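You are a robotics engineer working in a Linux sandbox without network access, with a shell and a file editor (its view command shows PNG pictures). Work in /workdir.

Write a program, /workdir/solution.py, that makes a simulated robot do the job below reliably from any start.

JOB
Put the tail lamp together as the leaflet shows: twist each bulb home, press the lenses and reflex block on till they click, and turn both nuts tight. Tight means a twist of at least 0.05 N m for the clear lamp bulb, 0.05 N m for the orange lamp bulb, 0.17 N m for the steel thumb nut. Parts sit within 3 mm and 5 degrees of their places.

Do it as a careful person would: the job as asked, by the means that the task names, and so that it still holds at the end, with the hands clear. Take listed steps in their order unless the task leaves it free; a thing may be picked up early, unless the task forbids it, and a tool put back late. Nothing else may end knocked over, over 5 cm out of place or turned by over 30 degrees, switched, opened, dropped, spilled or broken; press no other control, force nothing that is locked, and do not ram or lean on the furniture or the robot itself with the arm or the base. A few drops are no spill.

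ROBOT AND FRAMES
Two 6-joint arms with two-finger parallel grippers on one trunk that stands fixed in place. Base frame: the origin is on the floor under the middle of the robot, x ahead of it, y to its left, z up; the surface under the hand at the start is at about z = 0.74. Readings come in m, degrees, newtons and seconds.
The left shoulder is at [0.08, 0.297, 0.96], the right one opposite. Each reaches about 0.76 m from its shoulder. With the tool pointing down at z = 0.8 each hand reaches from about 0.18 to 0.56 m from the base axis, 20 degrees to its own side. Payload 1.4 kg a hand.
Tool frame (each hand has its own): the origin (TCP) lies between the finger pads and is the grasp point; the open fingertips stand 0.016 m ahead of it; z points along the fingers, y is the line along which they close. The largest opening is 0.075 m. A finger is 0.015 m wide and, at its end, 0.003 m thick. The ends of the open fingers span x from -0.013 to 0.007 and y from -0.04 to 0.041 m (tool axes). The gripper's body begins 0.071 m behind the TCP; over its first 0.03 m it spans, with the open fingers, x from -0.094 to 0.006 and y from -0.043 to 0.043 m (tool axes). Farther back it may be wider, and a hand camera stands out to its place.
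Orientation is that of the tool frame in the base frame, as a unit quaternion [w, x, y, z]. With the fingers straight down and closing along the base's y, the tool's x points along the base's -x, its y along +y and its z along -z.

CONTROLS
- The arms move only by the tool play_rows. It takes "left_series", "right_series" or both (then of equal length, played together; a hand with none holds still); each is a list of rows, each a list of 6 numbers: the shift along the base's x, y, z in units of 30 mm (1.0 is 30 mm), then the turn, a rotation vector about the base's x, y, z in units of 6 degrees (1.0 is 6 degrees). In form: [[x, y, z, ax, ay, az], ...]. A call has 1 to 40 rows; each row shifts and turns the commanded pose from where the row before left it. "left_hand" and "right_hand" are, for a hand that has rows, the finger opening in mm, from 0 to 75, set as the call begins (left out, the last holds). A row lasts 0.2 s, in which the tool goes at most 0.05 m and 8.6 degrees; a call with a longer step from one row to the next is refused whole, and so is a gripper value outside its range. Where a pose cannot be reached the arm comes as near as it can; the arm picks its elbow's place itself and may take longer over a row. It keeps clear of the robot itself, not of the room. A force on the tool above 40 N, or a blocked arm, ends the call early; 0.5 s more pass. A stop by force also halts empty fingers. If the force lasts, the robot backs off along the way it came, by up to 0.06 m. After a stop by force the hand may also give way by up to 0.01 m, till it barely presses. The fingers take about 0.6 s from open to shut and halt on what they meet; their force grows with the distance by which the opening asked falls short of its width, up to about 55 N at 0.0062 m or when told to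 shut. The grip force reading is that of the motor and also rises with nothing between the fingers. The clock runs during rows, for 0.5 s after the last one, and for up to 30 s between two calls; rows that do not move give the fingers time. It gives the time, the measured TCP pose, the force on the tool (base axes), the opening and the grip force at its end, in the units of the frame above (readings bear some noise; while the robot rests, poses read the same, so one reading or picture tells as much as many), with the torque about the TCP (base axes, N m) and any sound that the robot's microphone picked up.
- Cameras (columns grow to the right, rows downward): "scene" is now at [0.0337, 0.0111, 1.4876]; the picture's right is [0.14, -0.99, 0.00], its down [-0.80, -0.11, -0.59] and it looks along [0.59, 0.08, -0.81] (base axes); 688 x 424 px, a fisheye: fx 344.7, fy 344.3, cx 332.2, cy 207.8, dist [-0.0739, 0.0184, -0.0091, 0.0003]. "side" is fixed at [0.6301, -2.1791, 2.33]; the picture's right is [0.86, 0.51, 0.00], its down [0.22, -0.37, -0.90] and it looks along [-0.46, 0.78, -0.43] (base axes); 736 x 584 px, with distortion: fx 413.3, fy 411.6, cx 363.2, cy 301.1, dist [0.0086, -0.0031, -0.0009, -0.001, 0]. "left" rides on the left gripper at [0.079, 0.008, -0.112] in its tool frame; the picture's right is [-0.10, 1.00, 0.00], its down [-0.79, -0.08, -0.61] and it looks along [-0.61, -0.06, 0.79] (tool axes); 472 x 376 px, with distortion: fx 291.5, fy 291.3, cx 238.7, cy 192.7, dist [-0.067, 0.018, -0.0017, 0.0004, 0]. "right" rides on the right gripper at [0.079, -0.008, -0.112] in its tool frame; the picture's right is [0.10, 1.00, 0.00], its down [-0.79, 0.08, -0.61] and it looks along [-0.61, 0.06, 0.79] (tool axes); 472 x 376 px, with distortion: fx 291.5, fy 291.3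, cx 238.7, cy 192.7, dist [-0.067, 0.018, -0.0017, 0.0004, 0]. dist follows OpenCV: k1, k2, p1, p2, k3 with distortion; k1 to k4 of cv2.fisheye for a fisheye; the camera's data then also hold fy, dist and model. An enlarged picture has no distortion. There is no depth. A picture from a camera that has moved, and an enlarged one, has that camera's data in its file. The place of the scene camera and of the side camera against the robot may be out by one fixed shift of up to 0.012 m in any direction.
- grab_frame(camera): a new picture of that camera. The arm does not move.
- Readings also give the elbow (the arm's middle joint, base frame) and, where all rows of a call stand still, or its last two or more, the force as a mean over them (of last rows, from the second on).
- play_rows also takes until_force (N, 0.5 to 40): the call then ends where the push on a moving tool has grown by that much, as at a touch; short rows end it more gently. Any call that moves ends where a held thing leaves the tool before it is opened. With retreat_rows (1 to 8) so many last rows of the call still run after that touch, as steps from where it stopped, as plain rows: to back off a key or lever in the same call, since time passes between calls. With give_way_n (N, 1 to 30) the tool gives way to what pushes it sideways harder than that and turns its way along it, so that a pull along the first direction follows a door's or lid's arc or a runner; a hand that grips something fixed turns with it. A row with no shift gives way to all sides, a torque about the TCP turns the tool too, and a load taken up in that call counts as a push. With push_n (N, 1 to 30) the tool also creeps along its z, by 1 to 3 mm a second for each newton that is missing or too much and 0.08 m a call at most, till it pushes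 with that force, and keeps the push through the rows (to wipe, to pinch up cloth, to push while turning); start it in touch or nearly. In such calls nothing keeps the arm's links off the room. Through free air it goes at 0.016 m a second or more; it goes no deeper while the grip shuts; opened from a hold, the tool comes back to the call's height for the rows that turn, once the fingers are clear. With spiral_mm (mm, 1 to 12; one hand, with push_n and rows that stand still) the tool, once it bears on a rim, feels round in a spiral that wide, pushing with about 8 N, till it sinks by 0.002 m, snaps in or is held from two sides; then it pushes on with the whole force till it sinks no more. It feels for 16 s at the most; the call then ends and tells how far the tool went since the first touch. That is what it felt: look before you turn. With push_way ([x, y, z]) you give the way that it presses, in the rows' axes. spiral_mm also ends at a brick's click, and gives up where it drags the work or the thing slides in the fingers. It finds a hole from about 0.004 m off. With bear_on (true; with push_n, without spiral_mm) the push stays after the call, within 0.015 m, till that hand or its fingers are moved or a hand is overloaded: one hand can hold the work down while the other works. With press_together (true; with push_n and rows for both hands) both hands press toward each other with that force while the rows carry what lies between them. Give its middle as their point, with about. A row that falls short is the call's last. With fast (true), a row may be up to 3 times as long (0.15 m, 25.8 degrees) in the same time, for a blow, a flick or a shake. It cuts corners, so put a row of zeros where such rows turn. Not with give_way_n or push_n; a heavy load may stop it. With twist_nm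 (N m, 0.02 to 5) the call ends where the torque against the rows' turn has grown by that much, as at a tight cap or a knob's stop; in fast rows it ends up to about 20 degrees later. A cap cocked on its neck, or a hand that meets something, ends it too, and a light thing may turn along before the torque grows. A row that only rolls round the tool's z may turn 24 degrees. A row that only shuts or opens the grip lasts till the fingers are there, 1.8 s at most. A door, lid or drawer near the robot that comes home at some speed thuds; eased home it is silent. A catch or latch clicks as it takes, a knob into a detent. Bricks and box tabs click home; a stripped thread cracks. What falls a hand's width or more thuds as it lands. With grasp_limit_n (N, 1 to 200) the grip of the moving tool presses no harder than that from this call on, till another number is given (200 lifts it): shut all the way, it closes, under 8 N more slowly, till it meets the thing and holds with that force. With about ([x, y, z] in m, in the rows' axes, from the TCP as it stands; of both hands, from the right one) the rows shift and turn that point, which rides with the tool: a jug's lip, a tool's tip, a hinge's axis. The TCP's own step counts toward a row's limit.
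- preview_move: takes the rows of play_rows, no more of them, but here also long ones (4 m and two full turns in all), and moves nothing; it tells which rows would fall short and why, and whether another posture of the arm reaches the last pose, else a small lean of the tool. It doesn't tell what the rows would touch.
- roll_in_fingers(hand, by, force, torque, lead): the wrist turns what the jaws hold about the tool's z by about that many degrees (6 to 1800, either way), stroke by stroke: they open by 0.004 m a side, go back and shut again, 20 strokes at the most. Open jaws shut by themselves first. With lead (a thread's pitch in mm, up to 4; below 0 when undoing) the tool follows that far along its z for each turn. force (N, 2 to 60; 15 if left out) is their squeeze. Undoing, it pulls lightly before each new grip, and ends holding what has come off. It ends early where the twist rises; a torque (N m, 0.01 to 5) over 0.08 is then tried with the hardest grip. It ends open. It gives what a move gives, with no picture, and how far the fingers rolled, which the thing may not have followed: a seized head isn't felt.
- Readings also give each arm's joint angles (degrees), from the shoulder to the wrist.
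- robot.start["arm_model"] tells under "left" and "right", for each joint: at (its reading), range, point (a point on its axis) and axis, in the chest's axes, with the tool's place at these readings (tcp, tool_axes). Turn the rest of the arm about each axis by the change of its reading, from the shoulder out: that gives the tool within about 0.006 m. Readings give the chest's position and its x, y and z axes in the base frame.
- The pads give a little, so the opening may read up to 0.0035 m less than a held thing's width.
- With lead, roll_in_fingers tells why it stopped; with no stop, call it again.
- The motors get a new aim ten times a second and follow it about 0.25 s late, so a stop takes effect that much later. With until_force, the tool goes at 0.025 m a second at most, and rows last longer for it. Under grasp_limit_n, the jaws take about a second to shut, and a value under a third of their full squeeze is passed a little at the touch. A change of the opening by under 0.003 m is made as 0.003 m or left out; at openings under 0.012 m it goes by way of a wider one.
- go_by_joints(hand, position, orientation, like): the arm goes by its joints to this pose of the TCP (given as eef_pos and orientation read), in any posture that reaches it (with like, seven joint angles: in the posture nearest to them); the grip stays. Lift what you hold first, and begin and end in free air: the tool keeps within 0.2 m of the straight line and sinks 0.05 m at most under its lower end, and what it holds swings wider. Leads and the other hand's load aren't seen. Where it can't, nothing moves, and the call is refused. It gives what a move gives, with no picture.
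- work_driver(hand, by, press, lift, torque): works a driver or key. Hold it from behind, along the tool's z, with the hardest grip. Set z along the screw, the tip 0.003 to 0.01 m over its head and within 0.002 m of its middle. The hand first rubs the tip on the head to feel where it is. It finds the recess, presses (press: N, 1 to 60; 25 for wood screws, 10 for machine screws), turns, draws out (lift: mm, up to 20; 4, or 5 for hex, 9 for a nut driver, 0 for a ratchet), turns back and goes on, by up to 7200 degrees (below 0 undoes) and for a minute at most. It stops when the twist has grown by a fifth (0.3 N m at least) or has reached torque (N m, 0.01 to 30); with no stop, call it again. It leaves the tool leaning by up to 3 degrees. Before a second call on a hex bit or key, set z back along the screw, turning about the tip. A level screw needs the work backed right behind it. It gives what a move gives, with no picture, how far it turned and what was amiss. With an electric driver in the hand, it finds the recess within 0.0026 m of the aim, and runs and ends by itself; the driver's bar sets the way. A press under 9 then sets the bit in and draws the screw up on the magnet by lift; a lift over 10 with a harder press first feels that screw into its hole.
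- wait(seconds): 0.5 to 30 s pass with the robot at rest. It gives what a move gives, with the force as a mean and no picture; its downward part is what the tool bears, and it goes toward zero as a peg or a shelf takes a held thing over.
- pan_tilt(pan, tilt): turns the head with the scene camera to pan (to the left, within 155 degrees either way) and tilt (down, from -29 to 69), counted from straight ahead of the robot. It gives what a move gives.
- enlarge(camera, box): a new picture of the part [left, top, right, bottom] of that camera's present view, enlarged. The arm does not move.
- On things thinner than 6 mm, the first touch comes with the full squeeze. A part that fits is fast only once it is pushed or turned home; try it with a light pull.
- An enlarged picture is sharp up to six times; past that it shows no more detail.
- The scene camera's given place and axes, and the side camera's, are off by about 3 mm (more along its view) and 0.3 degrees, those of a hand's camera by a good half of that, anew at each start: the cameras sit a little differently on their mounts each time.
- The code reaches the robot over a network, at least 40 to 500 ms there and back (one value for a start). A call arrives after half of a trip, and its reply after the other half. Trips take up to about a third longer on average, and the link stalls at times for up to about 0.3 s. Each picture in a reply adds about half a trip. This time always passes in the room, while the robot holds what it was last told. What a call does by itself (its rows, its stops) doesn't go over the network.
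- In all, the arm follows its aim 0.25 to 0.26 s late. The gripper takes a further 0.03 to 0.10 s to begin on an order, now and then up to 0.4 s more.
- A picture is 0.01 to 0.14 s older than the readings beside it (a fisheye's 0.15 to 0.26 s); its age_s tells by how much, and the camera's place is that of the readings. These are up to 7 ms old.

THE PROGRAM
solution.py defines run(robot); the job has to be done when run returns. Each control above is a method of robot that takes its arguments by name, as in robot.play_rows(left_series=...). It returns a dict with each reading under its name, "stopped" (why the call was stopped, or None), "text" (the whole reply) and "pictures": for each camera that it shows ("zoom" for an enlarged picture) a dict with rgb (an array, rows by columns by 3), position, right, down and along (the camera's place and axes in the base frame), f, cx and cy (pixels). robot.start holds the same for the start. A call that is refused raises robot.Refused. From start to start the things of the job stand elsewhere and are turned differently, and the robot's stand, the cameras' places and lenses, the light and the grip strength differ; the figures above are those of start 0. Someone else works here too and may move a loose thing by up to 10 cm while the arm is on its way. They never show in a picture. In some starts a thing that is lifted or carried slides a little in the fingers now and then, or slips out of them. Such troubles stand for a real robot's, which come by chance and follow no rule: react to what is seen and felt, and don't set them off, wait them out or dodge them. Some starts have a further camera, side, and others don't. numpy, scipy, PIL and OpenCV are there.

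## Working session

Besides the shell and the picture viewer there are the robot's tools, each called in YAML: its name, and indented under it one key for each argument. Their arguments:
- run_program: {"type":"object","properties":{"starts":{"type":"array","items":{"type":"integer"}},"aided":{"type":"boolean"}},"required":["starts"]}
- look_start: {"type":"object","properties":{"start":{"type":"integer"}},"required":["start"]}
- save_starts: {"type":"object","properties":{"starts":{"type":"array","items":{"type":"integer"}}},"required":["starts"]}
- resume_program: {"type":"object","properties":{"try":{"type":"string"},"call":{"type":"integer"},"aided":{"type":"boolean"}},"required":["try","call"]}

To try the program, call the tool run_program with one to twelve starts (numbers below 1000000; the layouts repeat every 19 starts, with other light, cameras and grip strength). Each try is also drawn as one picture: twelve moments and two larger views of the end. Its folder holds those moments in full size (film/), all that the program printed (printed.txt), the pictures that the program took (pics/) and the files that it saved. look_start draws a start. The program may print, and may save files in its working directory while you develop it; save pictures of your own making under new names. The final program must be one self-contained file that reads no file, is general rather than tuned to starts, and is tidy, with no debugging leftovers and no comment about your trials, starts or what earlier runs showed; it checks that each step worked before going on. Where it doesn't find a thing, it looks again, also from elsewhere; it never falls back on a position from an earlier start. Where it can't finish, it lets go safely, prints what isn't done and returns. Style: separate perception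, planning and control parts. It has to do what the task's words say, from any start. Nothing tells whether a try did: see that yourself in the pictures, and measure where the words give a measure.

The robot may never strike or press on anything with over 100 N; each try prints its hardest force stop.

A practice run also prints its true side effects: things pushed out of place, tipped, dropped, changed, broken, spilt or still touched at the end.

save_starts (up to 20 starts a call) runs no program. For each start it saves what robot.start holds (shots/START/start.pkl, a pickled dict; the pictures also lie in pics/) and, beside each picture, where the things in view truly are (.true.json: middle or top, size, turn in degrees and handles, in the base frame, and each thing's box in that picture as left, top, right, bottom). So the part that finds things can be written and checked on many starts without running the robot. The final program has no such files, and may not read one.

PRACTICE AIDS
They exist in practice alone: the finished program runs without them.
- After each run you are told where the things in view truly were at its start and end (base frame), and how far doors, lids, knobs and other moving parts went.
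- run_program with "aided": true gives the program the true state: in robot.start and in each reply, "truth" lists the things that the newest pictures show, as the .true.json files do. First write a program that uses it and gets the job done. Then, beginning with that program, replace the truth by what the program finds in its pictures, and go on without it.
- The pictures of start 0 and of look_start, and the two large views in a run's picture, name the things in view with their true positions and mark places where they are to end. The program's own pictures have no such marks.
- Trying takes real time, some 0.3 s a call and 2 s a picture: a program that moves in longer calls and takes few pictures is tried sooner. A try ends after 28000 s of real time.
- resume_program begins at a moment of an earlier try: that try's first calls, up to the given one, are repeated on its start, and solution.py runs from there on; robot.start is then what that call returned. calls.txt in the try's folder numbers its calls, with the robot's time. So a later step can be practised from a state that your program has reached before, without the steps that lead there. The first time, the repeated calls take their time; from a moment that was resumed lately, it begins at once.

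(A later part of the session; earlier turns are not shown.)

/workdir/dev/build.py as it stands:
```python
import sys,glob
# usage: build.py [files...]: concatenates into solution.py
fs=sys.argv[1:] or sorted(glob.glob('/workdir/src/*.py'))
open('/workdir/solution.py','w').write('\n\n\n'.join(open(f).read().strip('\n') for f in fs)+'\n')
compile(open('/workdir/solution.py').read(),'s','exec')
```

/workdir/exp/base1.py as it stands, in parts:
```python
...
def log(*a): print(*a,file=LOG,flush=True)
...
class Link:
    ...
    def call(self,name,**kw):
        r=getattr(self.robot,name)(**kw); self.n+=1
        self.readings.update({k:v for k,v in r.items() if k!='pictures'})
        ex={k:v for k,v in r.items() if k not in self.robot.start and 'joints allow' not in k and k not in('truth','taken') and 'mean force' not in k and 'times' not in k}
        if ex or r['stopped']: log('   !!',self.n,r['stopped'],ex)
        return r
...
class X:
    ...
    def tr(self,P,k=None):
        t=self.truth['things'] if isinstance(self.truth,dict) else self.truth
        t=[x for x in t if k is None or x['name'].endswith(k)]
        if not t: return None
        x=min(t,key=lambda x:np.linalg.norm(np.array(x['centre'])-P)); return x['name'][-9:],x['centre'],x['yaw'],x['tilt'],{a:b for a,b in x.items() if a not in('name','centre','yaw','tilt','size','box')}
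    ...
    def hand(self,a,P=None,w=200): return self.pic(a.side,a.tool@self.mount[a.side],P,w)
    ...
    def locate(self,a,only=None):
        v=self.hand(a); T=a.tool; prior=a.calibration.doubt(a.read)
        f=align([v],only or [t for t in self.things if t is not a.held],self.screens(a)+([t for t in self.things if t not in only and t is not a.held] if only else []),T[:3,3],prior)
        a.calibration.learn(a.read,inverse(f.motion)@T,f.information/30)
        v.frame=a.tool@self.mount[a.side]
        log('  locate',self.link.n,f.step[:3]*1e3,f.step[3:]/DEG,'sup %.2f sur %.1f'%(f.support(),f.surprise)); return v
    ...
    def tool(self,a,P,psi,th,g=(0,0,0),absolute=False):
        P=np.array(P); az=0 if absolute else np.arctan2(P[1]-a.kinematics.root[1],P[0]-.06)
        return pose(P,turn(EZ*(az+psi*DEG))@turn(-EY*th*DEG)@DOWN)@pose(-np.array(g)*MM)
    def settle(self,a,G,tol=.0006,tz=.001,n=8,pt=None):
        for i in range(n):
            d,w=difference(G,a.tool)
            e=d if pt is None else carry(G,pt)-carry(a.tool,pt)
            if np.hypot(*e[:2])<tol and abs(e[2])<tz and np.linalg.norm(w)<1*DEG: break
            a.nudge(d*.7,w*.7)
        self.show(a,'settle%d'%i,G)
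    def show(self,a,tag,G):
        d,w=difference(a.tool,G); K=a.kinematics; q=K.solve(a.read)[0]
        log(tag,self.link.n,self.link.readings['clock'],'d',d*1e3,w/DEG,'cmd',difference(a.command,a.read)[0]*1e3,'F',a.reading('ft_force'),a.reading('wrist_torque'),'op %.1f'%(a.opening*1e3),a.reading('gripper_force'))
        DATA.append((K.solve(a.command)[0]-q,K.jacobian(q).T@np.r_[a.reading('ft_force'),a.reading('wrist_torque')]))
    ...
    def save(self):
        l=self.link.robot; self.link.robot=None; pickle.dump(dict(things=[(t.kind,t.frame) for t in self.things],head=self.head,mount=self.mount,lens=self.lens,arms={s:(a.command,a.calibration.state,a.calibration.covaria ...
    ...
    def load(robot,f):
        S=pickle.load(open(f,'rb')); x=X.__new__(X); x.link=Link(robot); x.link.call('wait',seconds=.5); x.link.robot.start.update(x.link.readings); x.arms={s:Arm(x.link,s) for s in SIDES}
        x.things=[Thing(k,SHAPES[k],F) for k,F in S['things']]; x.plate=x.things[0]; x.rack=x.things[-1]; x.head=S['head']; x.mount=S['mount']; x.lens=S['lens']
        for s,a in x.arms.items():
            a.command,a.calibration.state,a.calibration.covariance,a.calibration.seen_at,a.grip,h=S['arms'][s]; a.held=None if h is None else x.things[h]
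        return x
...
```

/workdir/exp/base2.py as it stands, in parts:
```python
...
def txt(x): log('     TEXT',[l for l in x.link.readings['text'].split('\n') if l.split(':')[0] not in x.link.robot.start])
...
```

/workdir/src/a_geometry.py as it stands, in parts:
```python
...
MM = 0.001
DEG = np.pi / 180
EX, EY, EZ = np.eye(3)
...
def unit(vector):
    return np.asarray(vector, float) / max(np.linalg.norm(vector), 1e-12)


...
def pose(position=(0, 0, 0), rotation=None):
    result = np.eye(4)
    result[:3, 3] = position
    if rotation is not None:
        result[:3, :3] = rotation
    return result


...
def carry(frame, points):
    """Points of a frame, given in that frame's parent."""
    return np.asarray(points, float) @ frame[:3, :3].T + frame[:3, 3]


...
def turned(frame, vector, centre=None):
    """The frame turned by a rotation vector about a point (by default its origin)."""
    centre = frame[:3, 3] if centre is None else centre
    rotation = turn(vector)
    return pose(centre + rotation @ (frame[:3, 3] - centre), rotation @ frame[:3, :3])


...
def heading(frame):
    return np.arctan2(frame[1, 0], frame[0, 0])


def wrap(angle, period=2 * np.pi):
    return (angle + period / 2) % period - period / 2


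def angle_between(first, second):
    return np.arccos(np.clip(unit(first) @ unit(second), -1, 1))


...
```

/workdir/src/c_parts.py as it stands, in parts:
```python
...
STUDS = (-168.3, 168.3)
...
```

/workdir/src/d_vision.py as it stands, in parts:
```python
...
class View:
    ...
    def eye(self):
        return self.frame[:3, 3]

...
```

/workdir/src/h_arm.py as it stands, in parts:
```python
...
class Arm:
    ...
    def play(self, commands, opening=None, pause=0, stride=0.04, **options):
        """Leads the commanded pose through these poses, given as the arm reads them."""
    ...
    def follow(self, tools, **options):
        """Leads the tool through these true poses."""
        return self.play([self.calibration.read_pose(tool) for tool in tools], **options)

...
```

```bash
cd /workdir && for s in 18 37; do grep "TRIAL\|!!\|^grip" runs/012_start$s/log.txt | cut -c1-260; echo; done
```

```text
grip 20 20.4 d [ 0.4  0.  -0.6] [-0.1 -0.1 -0. ] cmd [ 0.7 -0.8 -0.1] F [-0.5, 0.1, 1.1] [0.02, -0.05, 0.0] op 48.3 43.7
TRIAL cart 0.003 0.008 hover [ 0.   2.9 18.5] down [ 0.7  2.6 14.9] wig [ 2.5  2.1 15. ] [ 2.5  2.  15.1] Fz 2.9 slip [ 0.  0. -0.] (1, {'foot_top_z': [0.773, 0.796]})
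TRIAL cart 0.003 0.008 hover [ 1.6  0.2 20.8] down [ 1.1  0.  11.1] wig Fz 0.0 slip [-0.1 -0.2  0. ] (0, {'foot_top_z': [0.769, 0.792]})
TRIAL cart 0.003 0.008 hover [ 1.5 -0.2 19.4] down [ 0.9 -0.1 10.6] wig Fz 0.2 slip [-0.   0.1  0. ] (0, {'foot_top_z': [0.768, 0.792]})
TRIAL cart 0.003 0.008 hover [ 2.1 -0.1 19.5] down [ 1.3  0.2 13.2] wig [ 0.9 -0.2  6.6] Fz -0.5 slip [ 0.   0.1 -0. ] (1, {'foot_top_z': [0.764, 0.788]})
TRIAL cart 0.0045 0.008 hover [ 1.2 -0.2 20.9] down [ 1.  -0.1  9.6] wig Fz 1.2 slip [-0.1  0.   0. ] (1, {'foot_top_z': [0.767, 0.791]})
TRIAL cart 0.0045 0.008 hover [ 1.5 -0.2 18.2] down [ 0.8 -0.2 11. ] wig Fz 0.6 slip [-0.1  0.   0. ] (1, {'foot_top_z': [0.769, 0.792]})
TRIAL cart 0.0045 0.008 hover [ 1.1 -0.3 19.2] down [ 1.4 -0.2 12.1] wig [ 1.  -0.1  5.9] Fz -0.2 slip [ 0.1  0.8 -0.1] (1, {'foot_top_z': [0.763, 0.787]})
TRIAL cart 0.0045 0.008 hover [ 2.5 -0.2 19.6] down [ 1.1 -0.1  9.1] wig Fz 1.4 slip [-0.1  0.1  0. ] (1, {'foot_top_z': [0.767, 0.79]})
TRIAL cart 0.003 0.014 hover [ 1.6 -0.2 19.5] down [ 0.9 -0.1  4.2] wig Fz 1.1 slip [ 0.1 -0.  -0. ] (1, {'foot_top_z': [0.762, 0.785]})
TRIAL cart 0.003 0.014 hover [ 2.2 -0.3 20.7] down [ 1.1 -0.2  3.3] wig Fz 0.1 slip [-0.  -0.2  0. ] (1, {'foot_top_z': [0.761, 0.785]})
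TRIAL cart 0.003 0.014 hover [-0.2  0.1 18.6] down [1.5 0.1 4.4] wig Fz 0.1 slip [ 0. -0. -0.] (1, {'foot_top_z': [0.762, 0.786]})
TRIAL cart 0.003 0.014 hover [ 3.5 -0.4 20.4] down [ 1.1 -0.3  3.2] wig Fz 0.3 slip [-0.   0.1  0. ] (1, {'foot_top_z': [0.761, 0.785]})
TRIAL cart 0.0045 0.014 hover [ 2.4 -0.3 19.5] down [ 0.9 -0.2  4.7] wig Fz 0.3 slip [ 0.1 -0.1 -0. ] (1, {'foot_top_z': [0.762, 0.786]})
TRIAL cart 0.0045 0.014 hover [ 2.2 -0.4 20. ] down [ 1.  -0.2  4.4] wig Fz 0.9 slip [ 0.1 -0.  -0. ] (1, {'foot_top_z': [0.762, 0.786]})
TRIAL cart 0.0045 0.014 hover [ 2.1 -0.3 19. ] down [ 1.  -0.2  4.9] wig Fz 0.4 slip [ 0.1  0.  -0. ] (1, {'foot_top_z': [0.762, 0.786]})
TRIAL cart 0.0045 0.014 hover [ 1.5 -0.5 18.4] down [ 1.5 -0.1  4.6] wig Fz 1.3 slip [ 0.1  0.1 -0. ] (1, {'foot_top_z': [0.762, 0.786]})

grip 18 22.1 d [-0.4 -0.1 -0.7] [-0.3  0.   0.1] cmd [ 0.2  0.2 -0.2] F [-1.3, 0.3, 0.0] [-0.02, 0.02, 0.0] op 48.0 42.7
TRIAL wrist 0.002 0.008 hover [ 1.   3.6 19.5] down [ 1.6  3.1 14.9] wig [ 2.8  1.8 14.9] [ 2.9  1.7 15. ] Fz 3.9 slip [ 0.   0.3 -0. ] (1, {'foot_top_z': [0.773, 0.797]})
TRIAL wrist 0.002 0.008 hover [ 2.  -0.1 20.3] down [ 0.9 -0.2 12. ] wig [ 1.  -0.3  7.9] Fz -0.3 slip [-0.1 -0.1 -0. ] (0, {'foot_top_z': [0.766, 0.789]})
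TRIAL wrist 0.002 0.008 hover [ 2.2 -0.2 21.7] down [ 1.  -0.1 10.5] wig Fz 0.1 slip [-0.1 -0.3  0. ] (0, {'foot_top_z': [0.768, 0.792]})
TRIAL wrist 0.002 0.008 hover [ 3.3  0.1 21.6] down [ 1.1 -0.  10. ] wig Fz 1.3 slip [-0.1 -0.3  0. ] (1, {'foot_top_z': [0.768, 0.791]})
TRIAL wrist 0.0035 0.008 hover [ 1.5 -0.  21. ] down [ 1.3  0.  11.1] wig Fz 0.9 slip [-0.1 -0.2  0. ] (0, {'foot_top_z': [0.769, 0.792]})
TRIAL wrist 0.0035 0.008 hover [ 2.8  0.7 21.7] down [ 1.4  0.6 13.4] wig [ 1.1 -0.1  5.8] Fz -0.3 slip [-0.   0.1 -0. ] (1, {'foot_top_z': [0.763, 0.787]})
TRIAL wrist 0.0035 0.008 hover [ 2.8 -0.2 21.9] down [ 1.1 -0.2  8.5] wig Fz 0.3 slip [-0.1  0.   0. ] (1, {'foot_top_z': [0.766, 0.79]})
TRIAL wrist 0.0035 0.008 hover [ 3.3 -0.2 20.8] down [ 0.9 -0.1 11.3] wig [ 0.9 -0.1  7.3] Fz -0.4 slip [-0.  -0.3  0. ] (0, {'foot_top_z': [0.765, 0.788]})
TRIAL wrist 0.002 0.014 hover [ 3.  -0.2 23.7] down [ 1.  -0.1  3.2] wig Fz 1.8 slip [-0.  -0.2  0. ] (0, {'foot_top_z': [0.761, 0.784]})
TRIAL wrist 0.002 0.014 hover [ 3.3 -0.3 20.5] down [ 1.  -0.1  5.4] wig Fz -0.6 slip [-0.1  0.4 -0. ] (0, {'foot_top_z': [0.763, 0.787]})
TRIAL wrist 0.002 0.014 hover [ 3.5 -0.2 20.9] down [ 1.1 -0.2  4.9] wig Fz 0.6 slip [ 0.1 -0.1  0. ] (0, {'foot_top_z': [0.763, 0.786]})
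TRIAL wrist 0.002 0.014 hover [ 3.6 -0.2 23. ] down [ 1.  -0.1  3.6] wig Fz 1.0 slip [-0.1  0.3 -0. ] (0, {'foot_top_z': [0.761, 0.785]})
TRIAL wrist 0.0035 0.014 hover [ 3.8 -0.3 21.7] down [ 1.1 -0.2  2.8] wig Fz 1.3 slip [-0.   0.1  0. ] (1, {'foot_top_z': [0.76, 0.784]})
TRIAL wrist 0.0035 0.014 hover [ 3.1 -0.  20.8] down [ 1.9 -0.  13.1] wig [ 1.  -0.1  1.6] Fz -1.4 slip [ 0.1  0.2 -0. ] (1, {'foot_top_z': [0.759, 0.783]})
TRIAL wrist 0.0035 0.014 hover [ 3.9 -0.2 21.2] down [ 2.1 -0.  13. ] wig [1.3 0.2 0.8] Fz 0.2 slip [ 0.1  0.6 -0. ] (1, {'foot_top_z': [0.758, 0.782]})
TRIAL wrist 0.0035 0.014 hover [ 3.9 -0.2 21. ] down [ 3.2 -0.1 13.5] wig [1.8 0.2 1.6] Fz -0.3 slip [ 0.3  2.3 -0.1] (2, {'foot_top_z': [0.758, 0.784]})
```

```bash
cd /workdir && cat > exp/e10.py <<'E'
def run(robot):
    x=X.load(robot,'/workdir/runs/009_start18/state57.pkl'); L=x.arms['left']
    c=(x.plate.frame@pose([STUDS[0]*MM,0,.037]))[:3,3]
    def rep(): x.hand(L,c); log(x.link.readings['clock'],x.tr(c,'nut'),x.tr(c,'plate'))
    z=L.tool[:3,2]; log('tilt',angle_between(z,-EZ)/DEG, L.tool[:3,3]-c)
    L.play([],opening=.03,pause=2)
    G=turned(L.tool,unit(np.cross(z,-EZ))*angle_between(z,-EZ)); G[:2,3]=c[:2]; G[2,3]-=.002; x.settle(L,G); rep()
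    for i in range(8):
        x.link.call('roll_in_fingers',hand='left',by=360,force=25,torque=.3,lead=1.5); txt(x); x.show(L,'roll',G); rep()
E
python3 dev/build.py src/[abcd]_*.py src/h_arm.py exp/base1.py exp/base2.py exp/e10.py
```

```text
(no output)
```

resume_program:
  try: "009_start18"
  call: 57
  aided: true

```text
start 18: the program ran to its end; ended at 121 s after 24 calls; force stops 0; side effects: none; picture: runs/013_start18/film.png
truly, at the start (base frame, m): lamp back plate middle [0.464, -0.063, 0.758], turned -87.0 degrees; lamp reflector middle [0.33, 0.133, 0.751], turned -11.0 degrees; lamp reflector middle [0.334, 0.271, 0.751], turned 128.0 degrees; lamp reflector middle [0.486, 0.407, 0.751], turned 43.0 degrees; lamp reflector middle [0.684, 0.329, 0.751], turned 26.0 degrees; lamp rim middle [0.578, -0.037, 0.746], turned -93.0 degrees; clear lamp bulb middle [0.379, 0.184, 0.751], turned -123.0 degrees; orange lamp bulb middle [0.316, 0.064, 0.751], turned -175.0 degrees; clear lamp bulb middle [0.485, 0.216, 0.751], turned -106.0 degrees; clear lamp bulb middle [0.617, 0.262, 0.751], turned 50.0 degrees; red lens middle [0.582, -0.301, 0.769], turned -17.0 degrees; orange lens middle [0.402, -0.338, 0.769], turned 26.0 degrees; clear lens middle [0.513, -0.505, 0.769], turned -179.0 degrees; red lens middle [0.579, -0.407, 0.769], turned -64.0 degrees; red reflex block middle [0.358, -0.192, 0.753], turned 65.0 degrees; steel thumb nut middle [0.539, 0.277, 0.748], turned -69.0 degrees
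truly, at the end (base frame, m): lamp back plate middle [0.464, -0.062, 0.758], turned -87.0 degrees; lamp reflector middle [0.33, 0.133, 0.751], turned -11.0 degrees; lamp reflector middle [0.461, 0.049, 0.778], turned 102.0 degrees; lamp reflector middle [0.486, 0.407, 0.751], turned 43.0 degrees; lamp reflector middle [0.684, 0.329, 0.751], turned 26.0 degrees; lamp rim middle [0.578, -0.037, 0.746], turned -93.0 degrees; clear lamp bulb middle [0.379, 0.184, 0.751], turned -123.0 degrees; orange lamp bulb middle [0.316, 0.064, 0.751], turned -175.0 degrees; clear lamp bulb middle [0.485, 0.216, 0.751], turned -106.0 degrees; red lens middle [0.582, -0.301, 0.769], turned -17.0 degrees; orange lens middle [0.402, -0.338, 0.769], turned 26.0 degrees; clear lens middle [0.513, -0.505, 0.769], turned -179.0 degrees; red lens middle [0.579, -0.407, 0.769], turned -64.0 degrees; red reflex block middle [0.358, -0.192, 0.753], turned 65.0 degrees; steel thumb nut middle [0.456, 0.106, 0.778], turned 166.0 degrees; leaflet middle [0.792, -0.092, 0.873], turned -101.0 degrees
```

```bash
cd /workdir && d=$(ls -d runs/013*); echo $d; grep -v '!!' $d/log.txt | cut -c1-420
```

```text
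runs/013_start18
tilt 7.812560646642288 [-0. -0.  0.]
settle5 7 73.0 d [ 0.1 -0.3  0.3] [ 0.  -0.  -0.1] cmd [0.1 1.2 0.6] F [-2.7, 0.9, 0.2] [0.01, -0.01, -0.01] op 29.8 0.1
73.0 ('thumb nut', [0.455, 0.104, 0.778], -34.0, 0, {'foot_top_z': [0.77, 0.786]}) ('ack plate', [0.463, -0.064, 0.758], -87.0, 0, {'foot_top_z': [0.74, 0.777]})
     TEXT ['fingers rolled: 162.0', 'strokes: 4']
roll 9 105.7 d [-16.9  -8.4 -12.7] [  3.    1.2 174.5] cmd [19.8  8.2 16. ] F [-1.5, 0.5, -0.2] [-0.08, 0.02, -0.04] op 0.0 13.3
105.7 ('thumb nut', [0.456, 0.106, 0.778], 166.0, 0, {'foot_top_z': [0.77, 0.786]}) ('ack plate', [0.464, -0.062, 0.758], -87.0, 0, {'foot_top_z': [0.74, 0.777]})
     TEXT ['fingers rolled: 0.0', 'strokes: 0']
roll 11 108.0 d [-16.9  -8.6 -12.9] [  2.8   1.3 174.5] cmd [19.8  8.4 16.2] F [-0.6, 0.4, 1.1] [-0.08, 0.02, -0.01] op 0.0 14.1
108.0 ('thumb nut', [0.456, 0.106, 0.778], 166.0, 0, {'foot_top_z': [0.77, 0.786]}) ('ack plate', [0.464, -0.062, 0.758], -87.0, 0, {'foot_top_z': [0.74, 0.777]})
     TEXT ['fingers rolled: 0.0', 'strokes: 0']
roll 13 110.2 d [-16.9  -8.6 -12.9] [  2.8   1.3 174.5] cmd [19.8  8.4 16.2] F [-1.0, 0.8, 0.5] [-0.04, -0.01, -0.04] op 0.0 13.5
110.2 ('thumb nut', [0.456, 0.106, 0.778], 166.0, 0, {'foot_top_z': [0.77, 0.786]}) ('ack plate', [0.464, -0.062, 0.758], -87.0, 0, {'foot_top_z': [0.74, 0.777]})
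     TEXT ['fingers rolled: 0.0', 'strokes: 0']
roll 15 112.4 d [-16.9  -8.6 -12.9] [  2.8   1.3 174.5] cmd [19.8  8.4 16.2] F [-0.3, 0.7, 0.5] [-0.06, 0.02, -0.01] op 0.0 14.2
112.4 ('thumb nut', [0.456, 0.106, 0.778], 166.0, 0, {'foot_top_z': [0.77, 0.786]}) ('ack plate', [0.464, -0.062, 0.758], -87.0, 0, {'foot_top_z': [0.74, 0.777]})
     TEXT ['fingers rolled: 0.0', 'strokes: 0']
roll 17 114.6 d [-16.9  -8.6 -12.9] [  2.8   1.3 174.5] cmd [19.8  8.4 16.2] F [-1.5, 0.2, -0.2] [-0.09, 0.03, -0.03] op 0.0 13.8
114.6 ('thumb nut', [0.456, 0.106, 0.778], 166.0, 0, {'foot_top_z': [0.77, 0.786]}) ('ack plate', [0.464, -0.062, 0.758], -87.0, 0, {'foot_top_z': [0.74, 0.777]})
     TEXT ['fingers rolled: 0.0', 'strokes: 0']
roll 19 116.8 d [-16.9  -8.6 -12.9] [  2.8   1.3 174.5] cmd [19.8  8.4 16.2] F [0.3, 1.3, -0.1] [-0.07, 0.05, -0.02] op 0.0 14.2
116.8 ('thumb nut', [0.456, 0.106, 0.778], 166.0, 0, {'foot_top_z': [0.77, 0.786]}) ('ack plate', [0.464, -0.062, 0.758], -87.0, 0, {'foot_top_z': [0.74, 0.777]})
     TEXT ['fingers rolled: 0.0', 'strokes: 0']
roll 21 119.0 d [-16.9  -8.6 -12.9] [  2.8   1.3 174.5] cmd [19.8  8.4 16.2] F [0.0, 1.1, -0.8] [0.0, 0.03, -0.02] op 0.0 13.5
119.0 ('thumb nut', [0.456, 0.106, 0.778], 166.0, 0, {'foot_top_z': [0.77, 0.786]}) ('ack plate', [0.464, -0.062, 0.758], -87.0, 0, {'foot_top_z': [0.74, 0.777]})
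     TEXT ['fingers rolled: 0.0', 'strokes: 0']
roll 23 121.2 d [-16.9  -8.6 -12.9] [  2.8   1.3 174.5] cmd [19.8  8.4 16.2] F [-1.4, 1.5, 1.0] [-0.03, 0.01, -0.01] op 0.0 13.6
121.2 ('thumb nut', [0.456, 0.106, 0.778], 166.0, 0, {'foot_top_z': [0.77, 0.786]}) ('ack plate', [0.464, -0.062, 0.758], -87.0, 0, {'foot_top_z': [0.74, 0.777]})
```

```bash
cd /workdir && cat >> exp/base2.py <<'E'
def strokes(x,a,local,kind,n,psis,th,g,op,force,press,parts=1,**kw):
    def c(): return carry(x.plate.frame,local)
    def rep(): x.hand(a,c()); log(x.link.readings['clock'],x.tr(c(),kind),x.tr(c(),'plate')[1:3])
    def T(psi,dz=0): return x.tool(a,c()+EZ*dz,psi,th,g)
    def loc(): a.calibration.covariance[16:19,16:19]+=np.eye(3)*1e-6; x.locate(a,[x.plate])
    for i in range(n):
        a.play([],opening=op,pause=1)
        now=wrap(heading(a.tool)-heading(T(0)))/DEG
        a.follow([T(p) for p in np.linspace(now,psis[0],int(abs(now-psis[0])/8)+2)],pause=1); loc(); a.follow([T(psis[0])],opening=0,grasp_limit_n=force,pause=3); x.show(a,'gripped',T(psis[0]))
        ps=np.linspace(*psis,int(abs(psis[0]-psis[1])/8)+2)
        for part in np.array_split(ps,parts):
            a.follow([T(p,-press) for p in part],pause=3,**kw); x.show(a,'turned %d'%part[-1],T(part[-1])); rep()
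E
cat > exp/e10.py <<'E'
def run(robot):
    x=X.load(robot,'/workdir/runs/009_start18/state57.pkl'); L=x.arms['left']; L.held=None
    strokes(x,L,[STUDS[0]*MM,0,.040],'nut',12,(90,-90),0,(0,0,8),.034,30,.008)
    x.save()
E
python3 dev/build.py src/[abcd]_*.py src/h_arm.py exp/base1.py exp/base2.py exp/e10.py
```

```text
(no output)
```

resume_program:
  try: "009_start18"
  call: 57
  aided: true

```text
start 18: the program ran to its end; ended at 236 s after 73 calls; force stops 0; side effects: tl nut is still touched; picture: runs/014_start18/film.png
truly, at the start (base frame, m): lamp back plate middle [0.464, -0.063, 0.758], turned -87.0 degrees; lamp reflector middle [0.33, 0.133, 0.751], turned -11.0 degrees; lamp reflector middle [0.334, 0.271, 0.751], turned 128.0 degrees; lamp reflector middle [0.486, 0.407, 0.751], turned 43.0 degrees; lamp reflector middle [0.684, 0.329, 0.751], turned 26.0 degrees; lamp rim middle [0.578, -0.037, 0.746], turned -93.0 degrees; clear lamp bulb middle [0.379, 0.184, 0.751], turned -123.0 degrees; orange lamp bulb middle [0.316, 0.064, 0.751], turned -175.0 degrees; clear lamp bulb middle [0.485, 0.216, 0.751], turned -106.0 degrees; clear lamp bulb middle [0.617, 0.262, 0.751], turned 50.0 degrees; red lens middle [0.582, -0.301, 0.769], turned -17.0 degrees; orange lens middle [0.402, -0.338, 0.769], turned 26.0 degrees; clear lens middle [0.513, -0.505, 0.769], turned -179.0 degrees; red lens middle [0.579, -0.407, 0.769], turned -64.0 degrees; red reflex block middle [0.358, -0.192, 0.753], turned 65.0 degrees; steel thumb nut middle [0.539, 0.277, 0.748], turned -69.0 degrees
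truly, at the end (base frame, m): lamp back plate middle [0.459, -0.061, 0.758], turned -86.0 degrees; lamp reflector middle [0.33, 0.133, 0.751], turned -11.0 degrees; lamp reflector middle [0.451, 0.051, 0.769], turned 94.0 degrees; lamp reflector middle [0.486, 0.407, 0.751], turned 43.0 degrees; lamp rim middle [0.578, -0.037, 0.746], turned -93.0 degrees; clear lamp bulb middle [0.379, 0.184, 0.751], turned -123.0 degrees; orange lamp bulb middle [0.316, 0.064, 0.751], turned -175.0 degrees; clear lamp bulb middle [0.485, 0.216, 0.751], turned -106.0 degrees; red lens middle [0.582, -0.301, 0.769], turned -17.0 degrees; orange lens middle [0.402, -0.338, 0.769], turned 26.0 degrees; clear lens middle [0.513, -0.505, 0.769], turned -179.0 degrees; red lens middle [0.579, -0.407, 0.769], turned -64.0 degrees; red reflex block middle [0.358, -0.192, 0.753], turned 65.0 degrees; steel thumb nut middle [0.628, 0.191, 0.748], turned 153.0 degrees; steel thumb nut middle [0.447, 0.107, 0.772], turned -46.0 degrees; leaflet middle [0.792, -0.092, 0.873], turned -101.0 degrees
```

```bash
cd /workdir && d=$(ls -d runs/014*); echo $d; grep -v 'locate' $d/log.txt | cut -c1-220
```

```text
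runs/014_start18
gripped 5 72.0 d [-0.9 -2.5 -4.9] [-0.2  0.1 -0.3] cmd [0.9 2.5 4.9] F [-5.1, 1.3, 0.5] [0.04, -0.06, 0.06] op 20.9 25.7
turned -90 6 78.0 d [-1.2 -2.2 -5.2] [-0.1  0.2  1. ] cmd [ 1.3  2.2 -2.8] F [0.0, -0.3, 2.4] [-0.03, 0.01, 0.06] op 20.7 26.2
78.0 ('thumb nut', [0.454, 0.104, 0.777], 145.0, 0, {'foot_top_z': [0.769, 0.786]}) ([0.463, -0.064, 0.758], -87.0)
gripped 11 86.4 d [ 0.  -2.  -4.8] [-0.1  0.2 -0.1] cmd [-0.   2.   4.8] F [2.0, 0.3, 0.4] [0.03, 0.08, 0.03] op 20.9 25.9
turned -90 12 92.4 d [-2.1 -1.  -5. ] [0.3 0.3 0.6] cmd [ 2.2  1.1 -2.9] F [0.2, -1.7, 2.4] [0.06, 0.05, 0.01] op 20.7 26.8
92.4 ('thumb nut', [0.453, 0.104, 0.777], -35.0, 0, {'foot_top_z': [0.769, 0.785]}) ([0.463, -0.063, 0.758], -87.0)
gripped 17 100.8 d [-0.8 -1.7 -5.5] [ 0.1  0.2 -0.1] cmd [0.8 1.8 5.6] F [-2.9, 0.5, -0.6] [0.06, -0.04, -0.09] op 20.9 26.3
turned -90 18 106.8 d [-2.7 -0.7 -5.2] [0.4 0.5 0.6] cmd [ 2.8  0.7 -2.8] F [1.6, -1.4, 4.1] [0.08, 0.06, 0.02] op 20.7 25.9
106.8 ('thumb nut', [0.453, 0.105, 0.776], 144.0, 0, {'foot_top_z': [0.768, 0.784]}) ([0.462, -0.063, 0.758], -87.0)
gripped 23 115.1 d [ 0.1 -1.9 -5.5] [ 0.   0.4 -0.3] cmd [-0.   1.9  5.5] F [2.5, -1.0, 0.0] [0.05, 0.0, -0.03] op 20.7 26.3
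turned -90 24 121.1 d [-3.2 -0.4 -5.4] [0.1 0.5 0.1] cmd [ 3.2  0.5 -2.6] F [0.8, -2.0, 3.3] [0.08, 0.11, 0.09] op 20.7 26.0
121.1 ('thumb nut', [0.452, 0.105, 0.776], -38.0, 0, {'foot_top_z': [0.768, 0.784]}) ([0.462, -0.063, 0.758], -87.0)
gripped 29 129.4 d [-0.3 -1.5 -6.5] [ 0.   0.2 -0.1] cmd [0.5 1.5 6.5] F [0.3, -0.5, 0.0] [-0.02, -0.03, -0.01] op 20.7 25.2
turned -90 30 135.4 d [-3.9 -0.  -6.3] [0.5 0.8 0.4] cmd [ 4.   0.1 -1.7] F [0.9, -0.5, 3.0] [0.01, 0.04, 0.06] op 20.6 26.3
135.4 ('thumb nut', [0.451, 0.105, 0.775], 141.0, 0, {'foot_top_z': [0.767, 0.783]}) ([0.462, -0.063, 0.758], -86.0)
gripped 35 143.8 d [ 0.2 -1.8 -4.6] [-0.1 -0.2 -0.3] cmd [-0.   1.8  4.5] F [5.8, -3.3, 0.0] [0.04, 0.04, 0.03] op 20.7 25.4
turned -90 36 149.8 d [-4.4 -0.  -5. ] [0.4 0.7 0.8] cmd [ 4.5  0.1 -3. ] F [0.6, -1.7, 3.8] [0.1, 0.09, 0.03] op 20.6 26.9
149.8 ('thumb nut', [0.451, 0.105, 0.775], -40.0, 0, {'foot_top_z': [0.767, 0.783]}) ([0.461, -0.062, 0.758], -86.0)
gripped 41 158.2 d [-0.  -1.6 -5.5] [ 0.1 -0.1 -0.2] cmd [0.3 1.6 5.5] F [0.0, -0.7, -0.2] [-0.02, -0.06, -0.03] op 20.6 26.0
turned -90 42 164.2 d [-5.2  0.1 -5.5] [0.8 1.2 0.6] cmd [ 5.4 -0.  -2.4] F [1.0, -0.8, 3.7] [0.02, 0.01, 0.04] op 20.4 26.9
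164.2 ('thumb nut', [0.45, 0.106, 0.774], 139.0, 0, {'foot_top_z': [0.766, 0.782]}) ([0.461, -0.062, 0.758], -86.0)
gripped 47 172.4 d [-1.  -1.7 -5.6] [ 0.2  0.5 -0.2] cmd [1.4 1.7 5.6] F [-6.9, 2.1, 0.1] [-0.11, -0.02, -0.06] op 20.6 26.8
turned -90 48 178.4 d [-5.9  0.7 -4.7] [0.8 1.3 0.7] cmd [ 6.1 -0.6 -3.2] F [0.7, -1.4, 3.4] [0.02, 0.11, 0.11] op 20.2 27.5
178.4 ('thumb nut', [0.449, 0.106, 0.774], -42.0, 0, {'foot_top_z': [0.766, 0.782]}) ([0.46, -0.062, 0.758], -86.0)
gripped 53 186.7 d [-0.1 -2.  -3.6] [ 0.1  0.3 -0.2] cmd [0.5 1.9 3.6] F [0.2, -0.1, -0.4] [0.0, -0.02, -0.02] op 20.2 27.1
turned -90 54 192.8 d [-5.7  1.5 -3.7] [0.7 1.1 0.6] cmd [ 5.8 -1.4 -4.2] F [0.3, -0.7, 4.6] [0.03, 0.14, 0.03] op 19.7 26.5
192.8 ('thumb nut', [0.448, 0.106, 0.773], 133.0, 0, {'foot_top_z': [0.765, 0.781]}) ([0.46, -0.061, 0.758], -86.0)
gripped 59 201.1 d [-0.8 -1.3 -5.6] [ 0.1  0.3 -0.2] cmd [1.3 1.3 5.5] F [-1.5, 0.3, -0.2] [-0.02, -0.02, 0.04] op 19.7 26.3
turned -90 60 207.1 d [-6.3  1.5 -5.1] [1.  1.2 0.6] cmd [ 6.5 -1.4 -2.7] F [0.2, -0.3, 4.5] [0.03, 0.12, 0.07] op 19.7 26.6
207.1 ('thumb nut', [0.448, 0.106, 0.773], -48.0, 0, {'foot_top_z': [0.765, 0.781]}) ([0.46, -0.061, 0.758], -86.0)
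gripped 65 215.6 d [-0.  -1.8 -4.6] [-0.1  0.1 -0.2] cmd [0.6 1.7 4.5] F [0.5, 0.4, -0.5] [-0.02, -0.05, -0.03] op 19.7 26.0
turned -90 66 221.6 d [-7.   1.4 -4.1] [1.  1.2 0.5] cmd [ 7.2 -1.3 -3.7] F [-0.3, -0.2, 5.6] [-0.06, 0.04, 0.04] op 19.7 25.6
221.6 ('thumb nut', [0.447, 0.107, 0.772], 132.0, 0, {'foot_top_z': [0.764, 0.78]}) ([0.46, -0.061, 0.758], -86.0)
gripped 71 229.9 d [-0.2 -2.4 -5.4] [ 0.1  0.2 -0.3] cmd [1.  2.3 5.4] F [1.8, -1.0, 0.1] [0.01, -0.04, 0.03] op 19.7 26.2
turned -90 72 235.9 d [-7.   2.4 -5.3] [0.9 1.4 1.8] cmd [ 7.2 -2.3 -2.6] F [0.5, -2.1, 3.6] [0.05, 0.03, 0.23] op 19.7 26.2
235.9 ('thumb nut', [0.447, 0.107, 0.772], -46.0, 0, {'foot_top_z': [0.764, 0.78]}) ([0.459, -0.061, 0.758], -86.0)
SAVED 73
```

```bash
cd /workdir && cat > exp/e10.py <<'E'
def run(robot):
    x=X.load(robot,'/workdir/runs/014_start18/state73.pkl'); L=x.arms['left']; L.held=None
    for f in (12,20,30,45,200):
        log('FORCE',f)
        strokes(x,L,[STUDS[0]*MM,0,.035],'nut',1,(45,-45),0,(0,0,8),.034,f,.004,4)
E
python3 dev/build.py src/[abcd]_*.py src/h_arm.py exp/base1.py exp/base2.py exp/e10.py
```

```text
(no output)
```

resume_program:
  try: "014_start18"
  call: 73
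  aided: true

```text
start 18: the program ran to its end; ended at 170 s after 61 calls; force stops 0; side effects: tl nut is still touched; picture: runs/015_start18/film.png
truly, at the start (base frame, m): lamp back plate middle [0.464, -0.063, 0.758], turned -87.0 degrees; lamp reflector middle [0.33, 0.133, 0.751], turned -11.0 degrees; lamp reflector middle [0.334, 0.271, 0.751], turned 128.0 degrees; lamp reflector middle [0.486, 0.407, 0.751], turned 43.0 degrees; lamp reflector middle [0.684, 0.329, 0.751], turned 26.0 degrees; lamp rim middle [0.578, -0.037, 0.746], turned -93.0 degrees; clear lamp bulb middle [0.379, 0.184, 0.751], turned -123.0 degrees; orange lamp bulb middle [0.316, 0.064, 0.751], turned -175.0 degrees; clear lamp bulb middle [0.485, 0.216, 0.751], turned -106.0 degrees; clear lamp bulb middle [0.617, 0.262, 0.751], turned 50.0 degrees; red lens middle [0.582, -0.301, 0.769], turned -17.0 degrees; orange lens middle [0.402, -0.338, 0.769], turned 26.0 degrees; clear lens middle [0.513, -0.505, 0.769], turned -179.0 degrees; red lens middle [0.579, -0.407, 0.769], turned -64.0 degrees; red reflex block middle [0.358, -0.192, 0.753], turned 65.0 degrees; steel thumb nut middle [0.539, 0.277, 0.748], turned -69.0 degrees
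truly, at the end (base frame, m): lamp back plate middle [0.463, -0.063, 0.759], turned -87.0 degrees; lamp reflector middle [0.33, 0.133, 0.751], turned -11.0 degrees; lamp reflector middle [0.457, 0.05, 0.77], turned 101.0 degrees; lamp reflector middle [0.486, 0.407, 0.751], turned 43.0 degrees; lamp rim middle [0.578, -0.037, 0.746], turned -93.0 degrees; clear lamp bulb middle [0.379, 0.184, 0.751], turned -123.0 degrees; orange lamp bulb middle [0.316, 0.064, 0.751], turned -175.0 degrees; clear lamp bulb middle [0.485, 0.216, 0.751], turned -106.0 degrees; red lens middle [0.582, -0.301, 0.769], turned -17.0 degrees; orange lens middle [0.402, -0.338, 0.769], turned 26.0 degrees; clear lens middle [0.513, -0.505, 0.769], turned -179.0 degrees; red lens middle [0.579, -0.407, 0.769], turned -64.0 degrees; red reflex block middle [0.358, -0.192, 0.753], turned 65.0 degrees; steel thumb nut middle [0.628, 0.191, 0.748], turned 153.0 degrees; steel thumb nut middle [0.455, 0.105, 0.776], turned 178.0 degrees; leaflet middle [0.792, -0.092, 0.873], turned -101.0 degrees
```

```bash
cd /workdir && d=$(ls -d runs/015*); echo $d; grep -v 'locate' $d/log.txt | cut -c1-220; head -3 runs/014_start18/calls.txt; tail -2 runs/014_start18/calls.txt
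```

```text
runs/015_start18
FORCE 12
   !! 3 None {'left hand out of reach, approached as far as the arm can': 'row 5 (row 5: joint 6 at its end (1 is at the shoulder); short by 0.001 m and 8.0 degrees)'}
gripped 5 106.2 d [-1.6 -1.4  4.9] [-0.8  0.7  0.5] cmd [ 1.6  1.4 -5.1] F [-3.1, 0.6, 0.5] [0.04, -0.02, 0.04] op 20.4 12.9
turned 22 6 108.2 d [-2.4 -2.1  4.7] [-0.7  1.   0.7] cmd [ 2.3  2.1 -8.9] F [-2.0, 0.2, 3.4] [0.07, -0.03, 0.03] op 20.2 12.3
108.2 ('thumb nut', [0.454, 0.104, 0.777], -112.0, 0, {'foot_top_z': [0.769, 0.785]}) ([0.463, -0.063, 0.758], -87.0)
turned 0 8 110.2 d [-1.9 -1.   4.6] [-0.3  1.2  0.9] cmd [ 1.9  1.  -8.7] F [-8.6, 3.3, 3.1] [0.03, -0.06, 0.06] op 20.2 10.9
110.2 ('thumb nut', [0.454, 0.104, 0.777], -135.0, 0, {'foot_top_z': [0.769, 0.785]}) ([0.463, -0.063, 0.758], -87.0)
turned -22 10 112.1 d [-2.  -1.5  4.8] [0.1 1.5 0.7] cmd [ 2.   1.5 -8.8] F [1.6, -0.7, 3.3] [0.0, 0.03, 0.06] op 20.2 11.6
112.1 ('thumb nut', [0.454, 0.104, 0.777], -158.0, 0, {'foot_top_z': [0.769, 0.785]}) ([0.463, -0.063, 0.758], -87.0)
turned -45 12 114.0 d [-2.  -1.2  4.8] [0.  1.2 1.1] cmd [ 2.   1.3 -8.9] F [1.6, -1.7, 3.0] [0.05, 0.03, 0.05] op 20.1 11.7
114.0 ('thumb nut', [0.454, 0.104, 0.777], 179.0, 0, {'foot_top_z': [0.769, 0.785]}) ([0.463, -0.063, 0.758], -87.0)
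FORCE 20
gripped 17 120.3 d [-0.9 -1.8 -1.1] [-0.3  0.9  0. ] cmd [0.9 1.8 1.1] F [-8.0, 3.3, 0.1] [0.02, -0.13, 0.05] op 20.1 15.9
turned 22 18 122.3 d [-0.4 -2.4 -0.7] [-0.4  0.8  0.6] cmd [ 0.3  2.3 -3.4] F [0.1, -0.1, 0.2] [0.08, -0.04, 0.06] op 20.1 16.8
122.3 ('thumb nut', [0.454, 0.105, 0.777], 155.0, 0, {'foot_top_z': [0.769, 0.785]}) ([0.463, -0.063, 0.758], -87.0)
turned 0 20 124.3 d [-0.6 -2.5 -0.8] [-0.2  1.   0.8] cmd [ 0.6  2.5 -3.3] F [-1.6, -1.5, -0.3] [0.04, -0.07, 0.03] op 20.1 16.3
124.3 ('thumb nut', [0.454, 0.105, 0.776], 133.0, 0, {'foot_top_z': [0.768, 0.784]}) ([0.463, -0.063, 0.758], -87.0)
turned -22 22 126.2 d [-1.1 -2.4 -0.7] [-0.   1.2  1.1] cmd [ 1.1  2.4 -3.4] F [0.1, -0.4, -0.1] [0.05, -0.06, 0.06] op 20.1 16.1
126.2 ('thumb nut', [0.454, 0.105, 0.776], 110.0, 0, {'foot_top_z': [0.768, 0.784]}) ([0.463, -0.063, 0.758], -87.0)
turned -45 24 128.1 d [-1.4 -2.5 -0.5] [0.1 1.1 0.7] cmd [ 1.4  2.5 -3.5] F [2.4, -2.1, 0.9] [0.03, 0.07, 0.04] op 20.1 16.5
128.1 ('thumb nut', [0.454, 0.105, 0.776], 87.0, 0, {'foot_top_z': [0.768, 0.784]}) ([0.463, -0.063, 0.758], -87.0)
FORCE 30
gripped 29 134.2 d [-1.1 -1.7 -1. ] [-0.   0.9  0.1] cmd [1.1 1.7 1. ] F [1.6, -0.5, -0.6] [0.1, -0.03, 0.03] op 19.9 25.9
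turned 22 30 136.2 d [-1.4 -2.  -1.3] [-0.2  0.8  1. ] cmd [ 1.4  2.  -2.8] F [-1.8, 0.1, 0.2] [0.13, 0.02, 0.02] op 19.9 26.0
136.2 ('thumb nut', [0.454, 0.105, 0.776], 65.0, 0, {'foot_top_z': [0.768, 0.784]}) ([0.463, -0.063, 0.758], -87.0)
turned 0 32 138.1 d [-2.  -1.8 -1.1] [0.1 1.1 1. ] cmd [ 2.   1.9 -2.9] F [-1.9, 0.8, -0.9] [0.1, -0.02, 0.01] op 19.9 26.3
138.1 ('thumb nut', [0.454, 0.105, 0.776], 43.0, 0, {'foot_top_z': [0.768, 0.784]}) ([0.463, -0.063, 0.758], -87.0)
turned -22 34 140.1 d [-1.8 -1.2 -1.1] [0.3 1.5 0.7] cmd [ 1.9  1.2 -2.9] F [-0.1, -1.2, 0.6] [0.09, 0.03, 0.04] op 19.7 25.9
140.1 ('thumb nut', [0.454, 0.105, 0.776], 20.0, 0, {'foot_top_z': [0.768, 0.784]}) ([0.463, -0.063, 0.758], -87.0)
turned -45 36 142.0 d [-1.9 -1.7 -1.1] [0.5 1.3 1. ] cmd [ 2.   1.7 -2.9] F [2.0, -1.2, 0.4] [0.03, 0.04, 0.01] op 19.7 26.4
142.0 ('thumb nut', [0.454, 0.105, 0.776], -2.0, 0, {'foot_top_z': [0.768, 0.784]}) ([0.463, -0.063, 0.758], -87.0)
FORCE 45
gripped 41 148.5 d [-0.4 -2.5 -1.7] [-0.4  0.6  0.1] cmd [0.4 2.4 1.6] F [-0.7, -0.6, -0.9] [-0.03, -0.02, -0.02] op 19.6 40.5
turned 22 42 150.5 d [-1.1 -2.5 -1.7] [-0.3  0.7  0.8] cmd [ 1.   2.5 -2.4] F [-2.8, 1.0, -0.7] [-0.01, -0.04, 0.04] op 19.6 41.4
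150.5 ('thumb nut', [0.454, 0.105, 0.776], -25.0, 0, {'foot_top_z': [0.768, 0.784]}) ([0.463, -0.063, 0.758], -87.0)
turned 0 44 152.5 d [-1.4 -2.3 -1.7] [-0.   1.   0.8] cmd [ 1.4  2.3 -2.4] F [-2.1, 0.4, -0.2] [0.07, 0.01, 0.08] op 19.6 40.6
152.5 ('thumb nut', [0.454, 0.105, 0.776], -47.0, 0, {'foot_top_z': [0.768, 0.784]}) ([0.463, -0.063, 0.758], -87.0)
turned -22 46 154.4 d [-1.  -1.6 -1.5] [0.3 1.1 0.7] cmd [ 1.1  1.6 -2.5] F [-0.4, -0.1, 0.2] [0.09, -0.15, 0.03] op 19.6 41.1
154.4 ('thumb nut', [0.454, 0.105, 0.776], -70.0, 0, {'foot_top_z': [0.768, 0.784]}) ([0.463, -0.063, 0.758], -87.0)
turned -45 48 156.3 d [-1.6 -1.1 -1.4] [0.6 1.3 0.7] cmd [ 1.6  1.1 -2.6] F [-2.4, 0.5, 0.5] [0.0, -0.14, 0.06] op 19.6 41.3
156.3 ('thumb nut', [0.454, 0.105, 0.776], -93.0, 0, {'foot_top_z': [0.768, 0.784]}) ([0.463, -0.063, 0.759], -87.0)
FORCE 200
gripped 53 162.4 d [-1.5 -2.4 -1.6] [-0.3  0.9  0.1] cmd [1.5 2.3 1.5] F [0.2, -0.3, 0.4] [0.0, -0.02, 0.03] op 19.6 54.8
turned 22 54 164.4 d [-1.5 -1.9 -1.7] [-0.1  0.8  1. ] cmd [ 1.5  1.9 -2.3] F [-2.7, -0.4, -0.2] [0.18, 0.01, 0.05] op 19.6 55.0
164.4 ('thumb nut', [0.454, 0.105, 0.776], -115.0, 0, {'foot_top_z': [0.768, 0.784]}) ([0.463, -0.063, 0.758], -87.0)
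turned 0 56 166.3 d [-1.8 -1.3 -1.7] [-0.   1.   0.7] cmd [ 1.8  1.3 -2.4] F [-3.9, 1.2, -0.2] [0.18, -0.09, 0.04] op 19.6 54.9
166.3 ('thumb nut', [0.454, 0.105, 0.776], -137.0, 0, {'foot_top_z': [0.768, 0.784]}) ([0.463, -0.063, 0.759], -87.0)
turned -22 58 168.2 d [-1.5 -1.2 -1.3] [0.5 1.1 0.9] cmd [ 1.6  1.2 -2.6] F [0.8, -1.4, 0.4] [0.09, -0.11, 0.04] op 19.6 55.0
168.2 ('thumb nut', [0.454, 0.105, 0.776], -160.0, 0, {'foot_top_z': [0.768, 0.784]}) ([0.463, -0.063, 0.759], -87.0)
turned -45 60 170.1 d [-1.2 -0.5 -1.1] [1.  1.2 0.9] cmd [ 1.3  0.5 -2.8] F [1.0, -0.9, 0.0] [0.04, -0.25, 0.03] op 19.6 55.1
170.1 ('thumb nut', [0.455, 0.105, 0.776], 178.0, 0, {'foot_top_z': [0.768, 0.784]}) ([0.463, -0.063, 0.759], -87.0)
1 1.8 s play_rows
2 4.0 s play_rows
3 5.2 s pan_tilt
129 235.9 s play_rows
130 236.0 s enlarge
```

resume_program:
  try: "014_start18"
  call: 130
  aided: true

```text
start 18: the program ran to its end; ended at 308 s after 61 calls; force stops 0; side effects: none; picture: runs/016_start18/film.png
truly, at the start (base frame, m): lamp back plate middle [0.464, -0.063, 0.758], turned -87.0 degrees; lamp reflector middle [0.33, 0.133, 0.751], turned -11.0 degrees; lamp reflector middle [0.334, 0.271, 0.751], turned 128.0 degrees; lamp reflector middle [0.486, 0.407, 0.751], turned 43.0 degrees; lamp reflector middle [0.684, 0.329, 0.751], turned 26.0 degrees; lamp rim middle [0.578, -0.037, 0.746], turned -93.0 degrees; clear lamp bulb middle [0.379, 0.184, 0.751], turned -123.0 degrees; orange lamp bulb middle [0.316, 0.064, 0.751], turned -175.0 degrees; clear lamp bulb middle [0.485, 0.216, 0.751], turned -106.0 degrees; clear lamp bulb middle [0.617, 0.262, 0.751], turned 50.0 degrees; red lens middle [0.582, -0.301, 0.769], turned -17.0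 degrees; orange lens middle [0.402, -0.338, 0.769], turned 26.0 degrees; clear lens middle [0.513, -0.505, 0.769], turned -179.0 degrees; red lens middle [0.579, -0.407, 0.769], turned -64.0 degrees; red reflex block middle [0.358, -0.192, 0.753], turned 65.0 degrees; steel thumb nut middle [0.539, 0.277, 0.748], turned -69.0 degrees
truly, at the end (base frame, m): lamp back plate middle [0.447, -0.061, 0.758], turned -105.0 degrees; lamp reflector middle [0.33, 0.133, 0.751], turned -11.0 degrees; lamp reflector middle [0.475, 0.047, 0.769], turned 74.0 degrees; lamp rim middle [0.578, -0.037, 0.746], turned -93.0 degrees; clear lamp bulb middle [0.379, 0.184, 0.751], turned -123.0 degrees; orange lamp bulb middle [0.316, 0.064, 0.751], turned -175.0 degrees; clear lamp bulb middle [0.485, 0.216, 0.751], turned -106.0 degrees; red lens middle [0.582, -0.301, 0.769], turned -17.0 degrees; orange lens middle [0.402, -0.338, 0.769], turned 26.0 degrees; clear lens middle [0.513, -0.505, 0.769], turned -179.0 degrees; red lens middle [0.579, -0.407, 0.769], turned -64.0 degrees; red reflex block middle [0.337, -0.191, 0.753], turned 70.0 degrees; steel thumb nut middle [0.491, 0.101, 0.772], turned -63.0 degrees; leaflet middle [0.792, -0.092, 0.873], turned -101.0 degrees
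```

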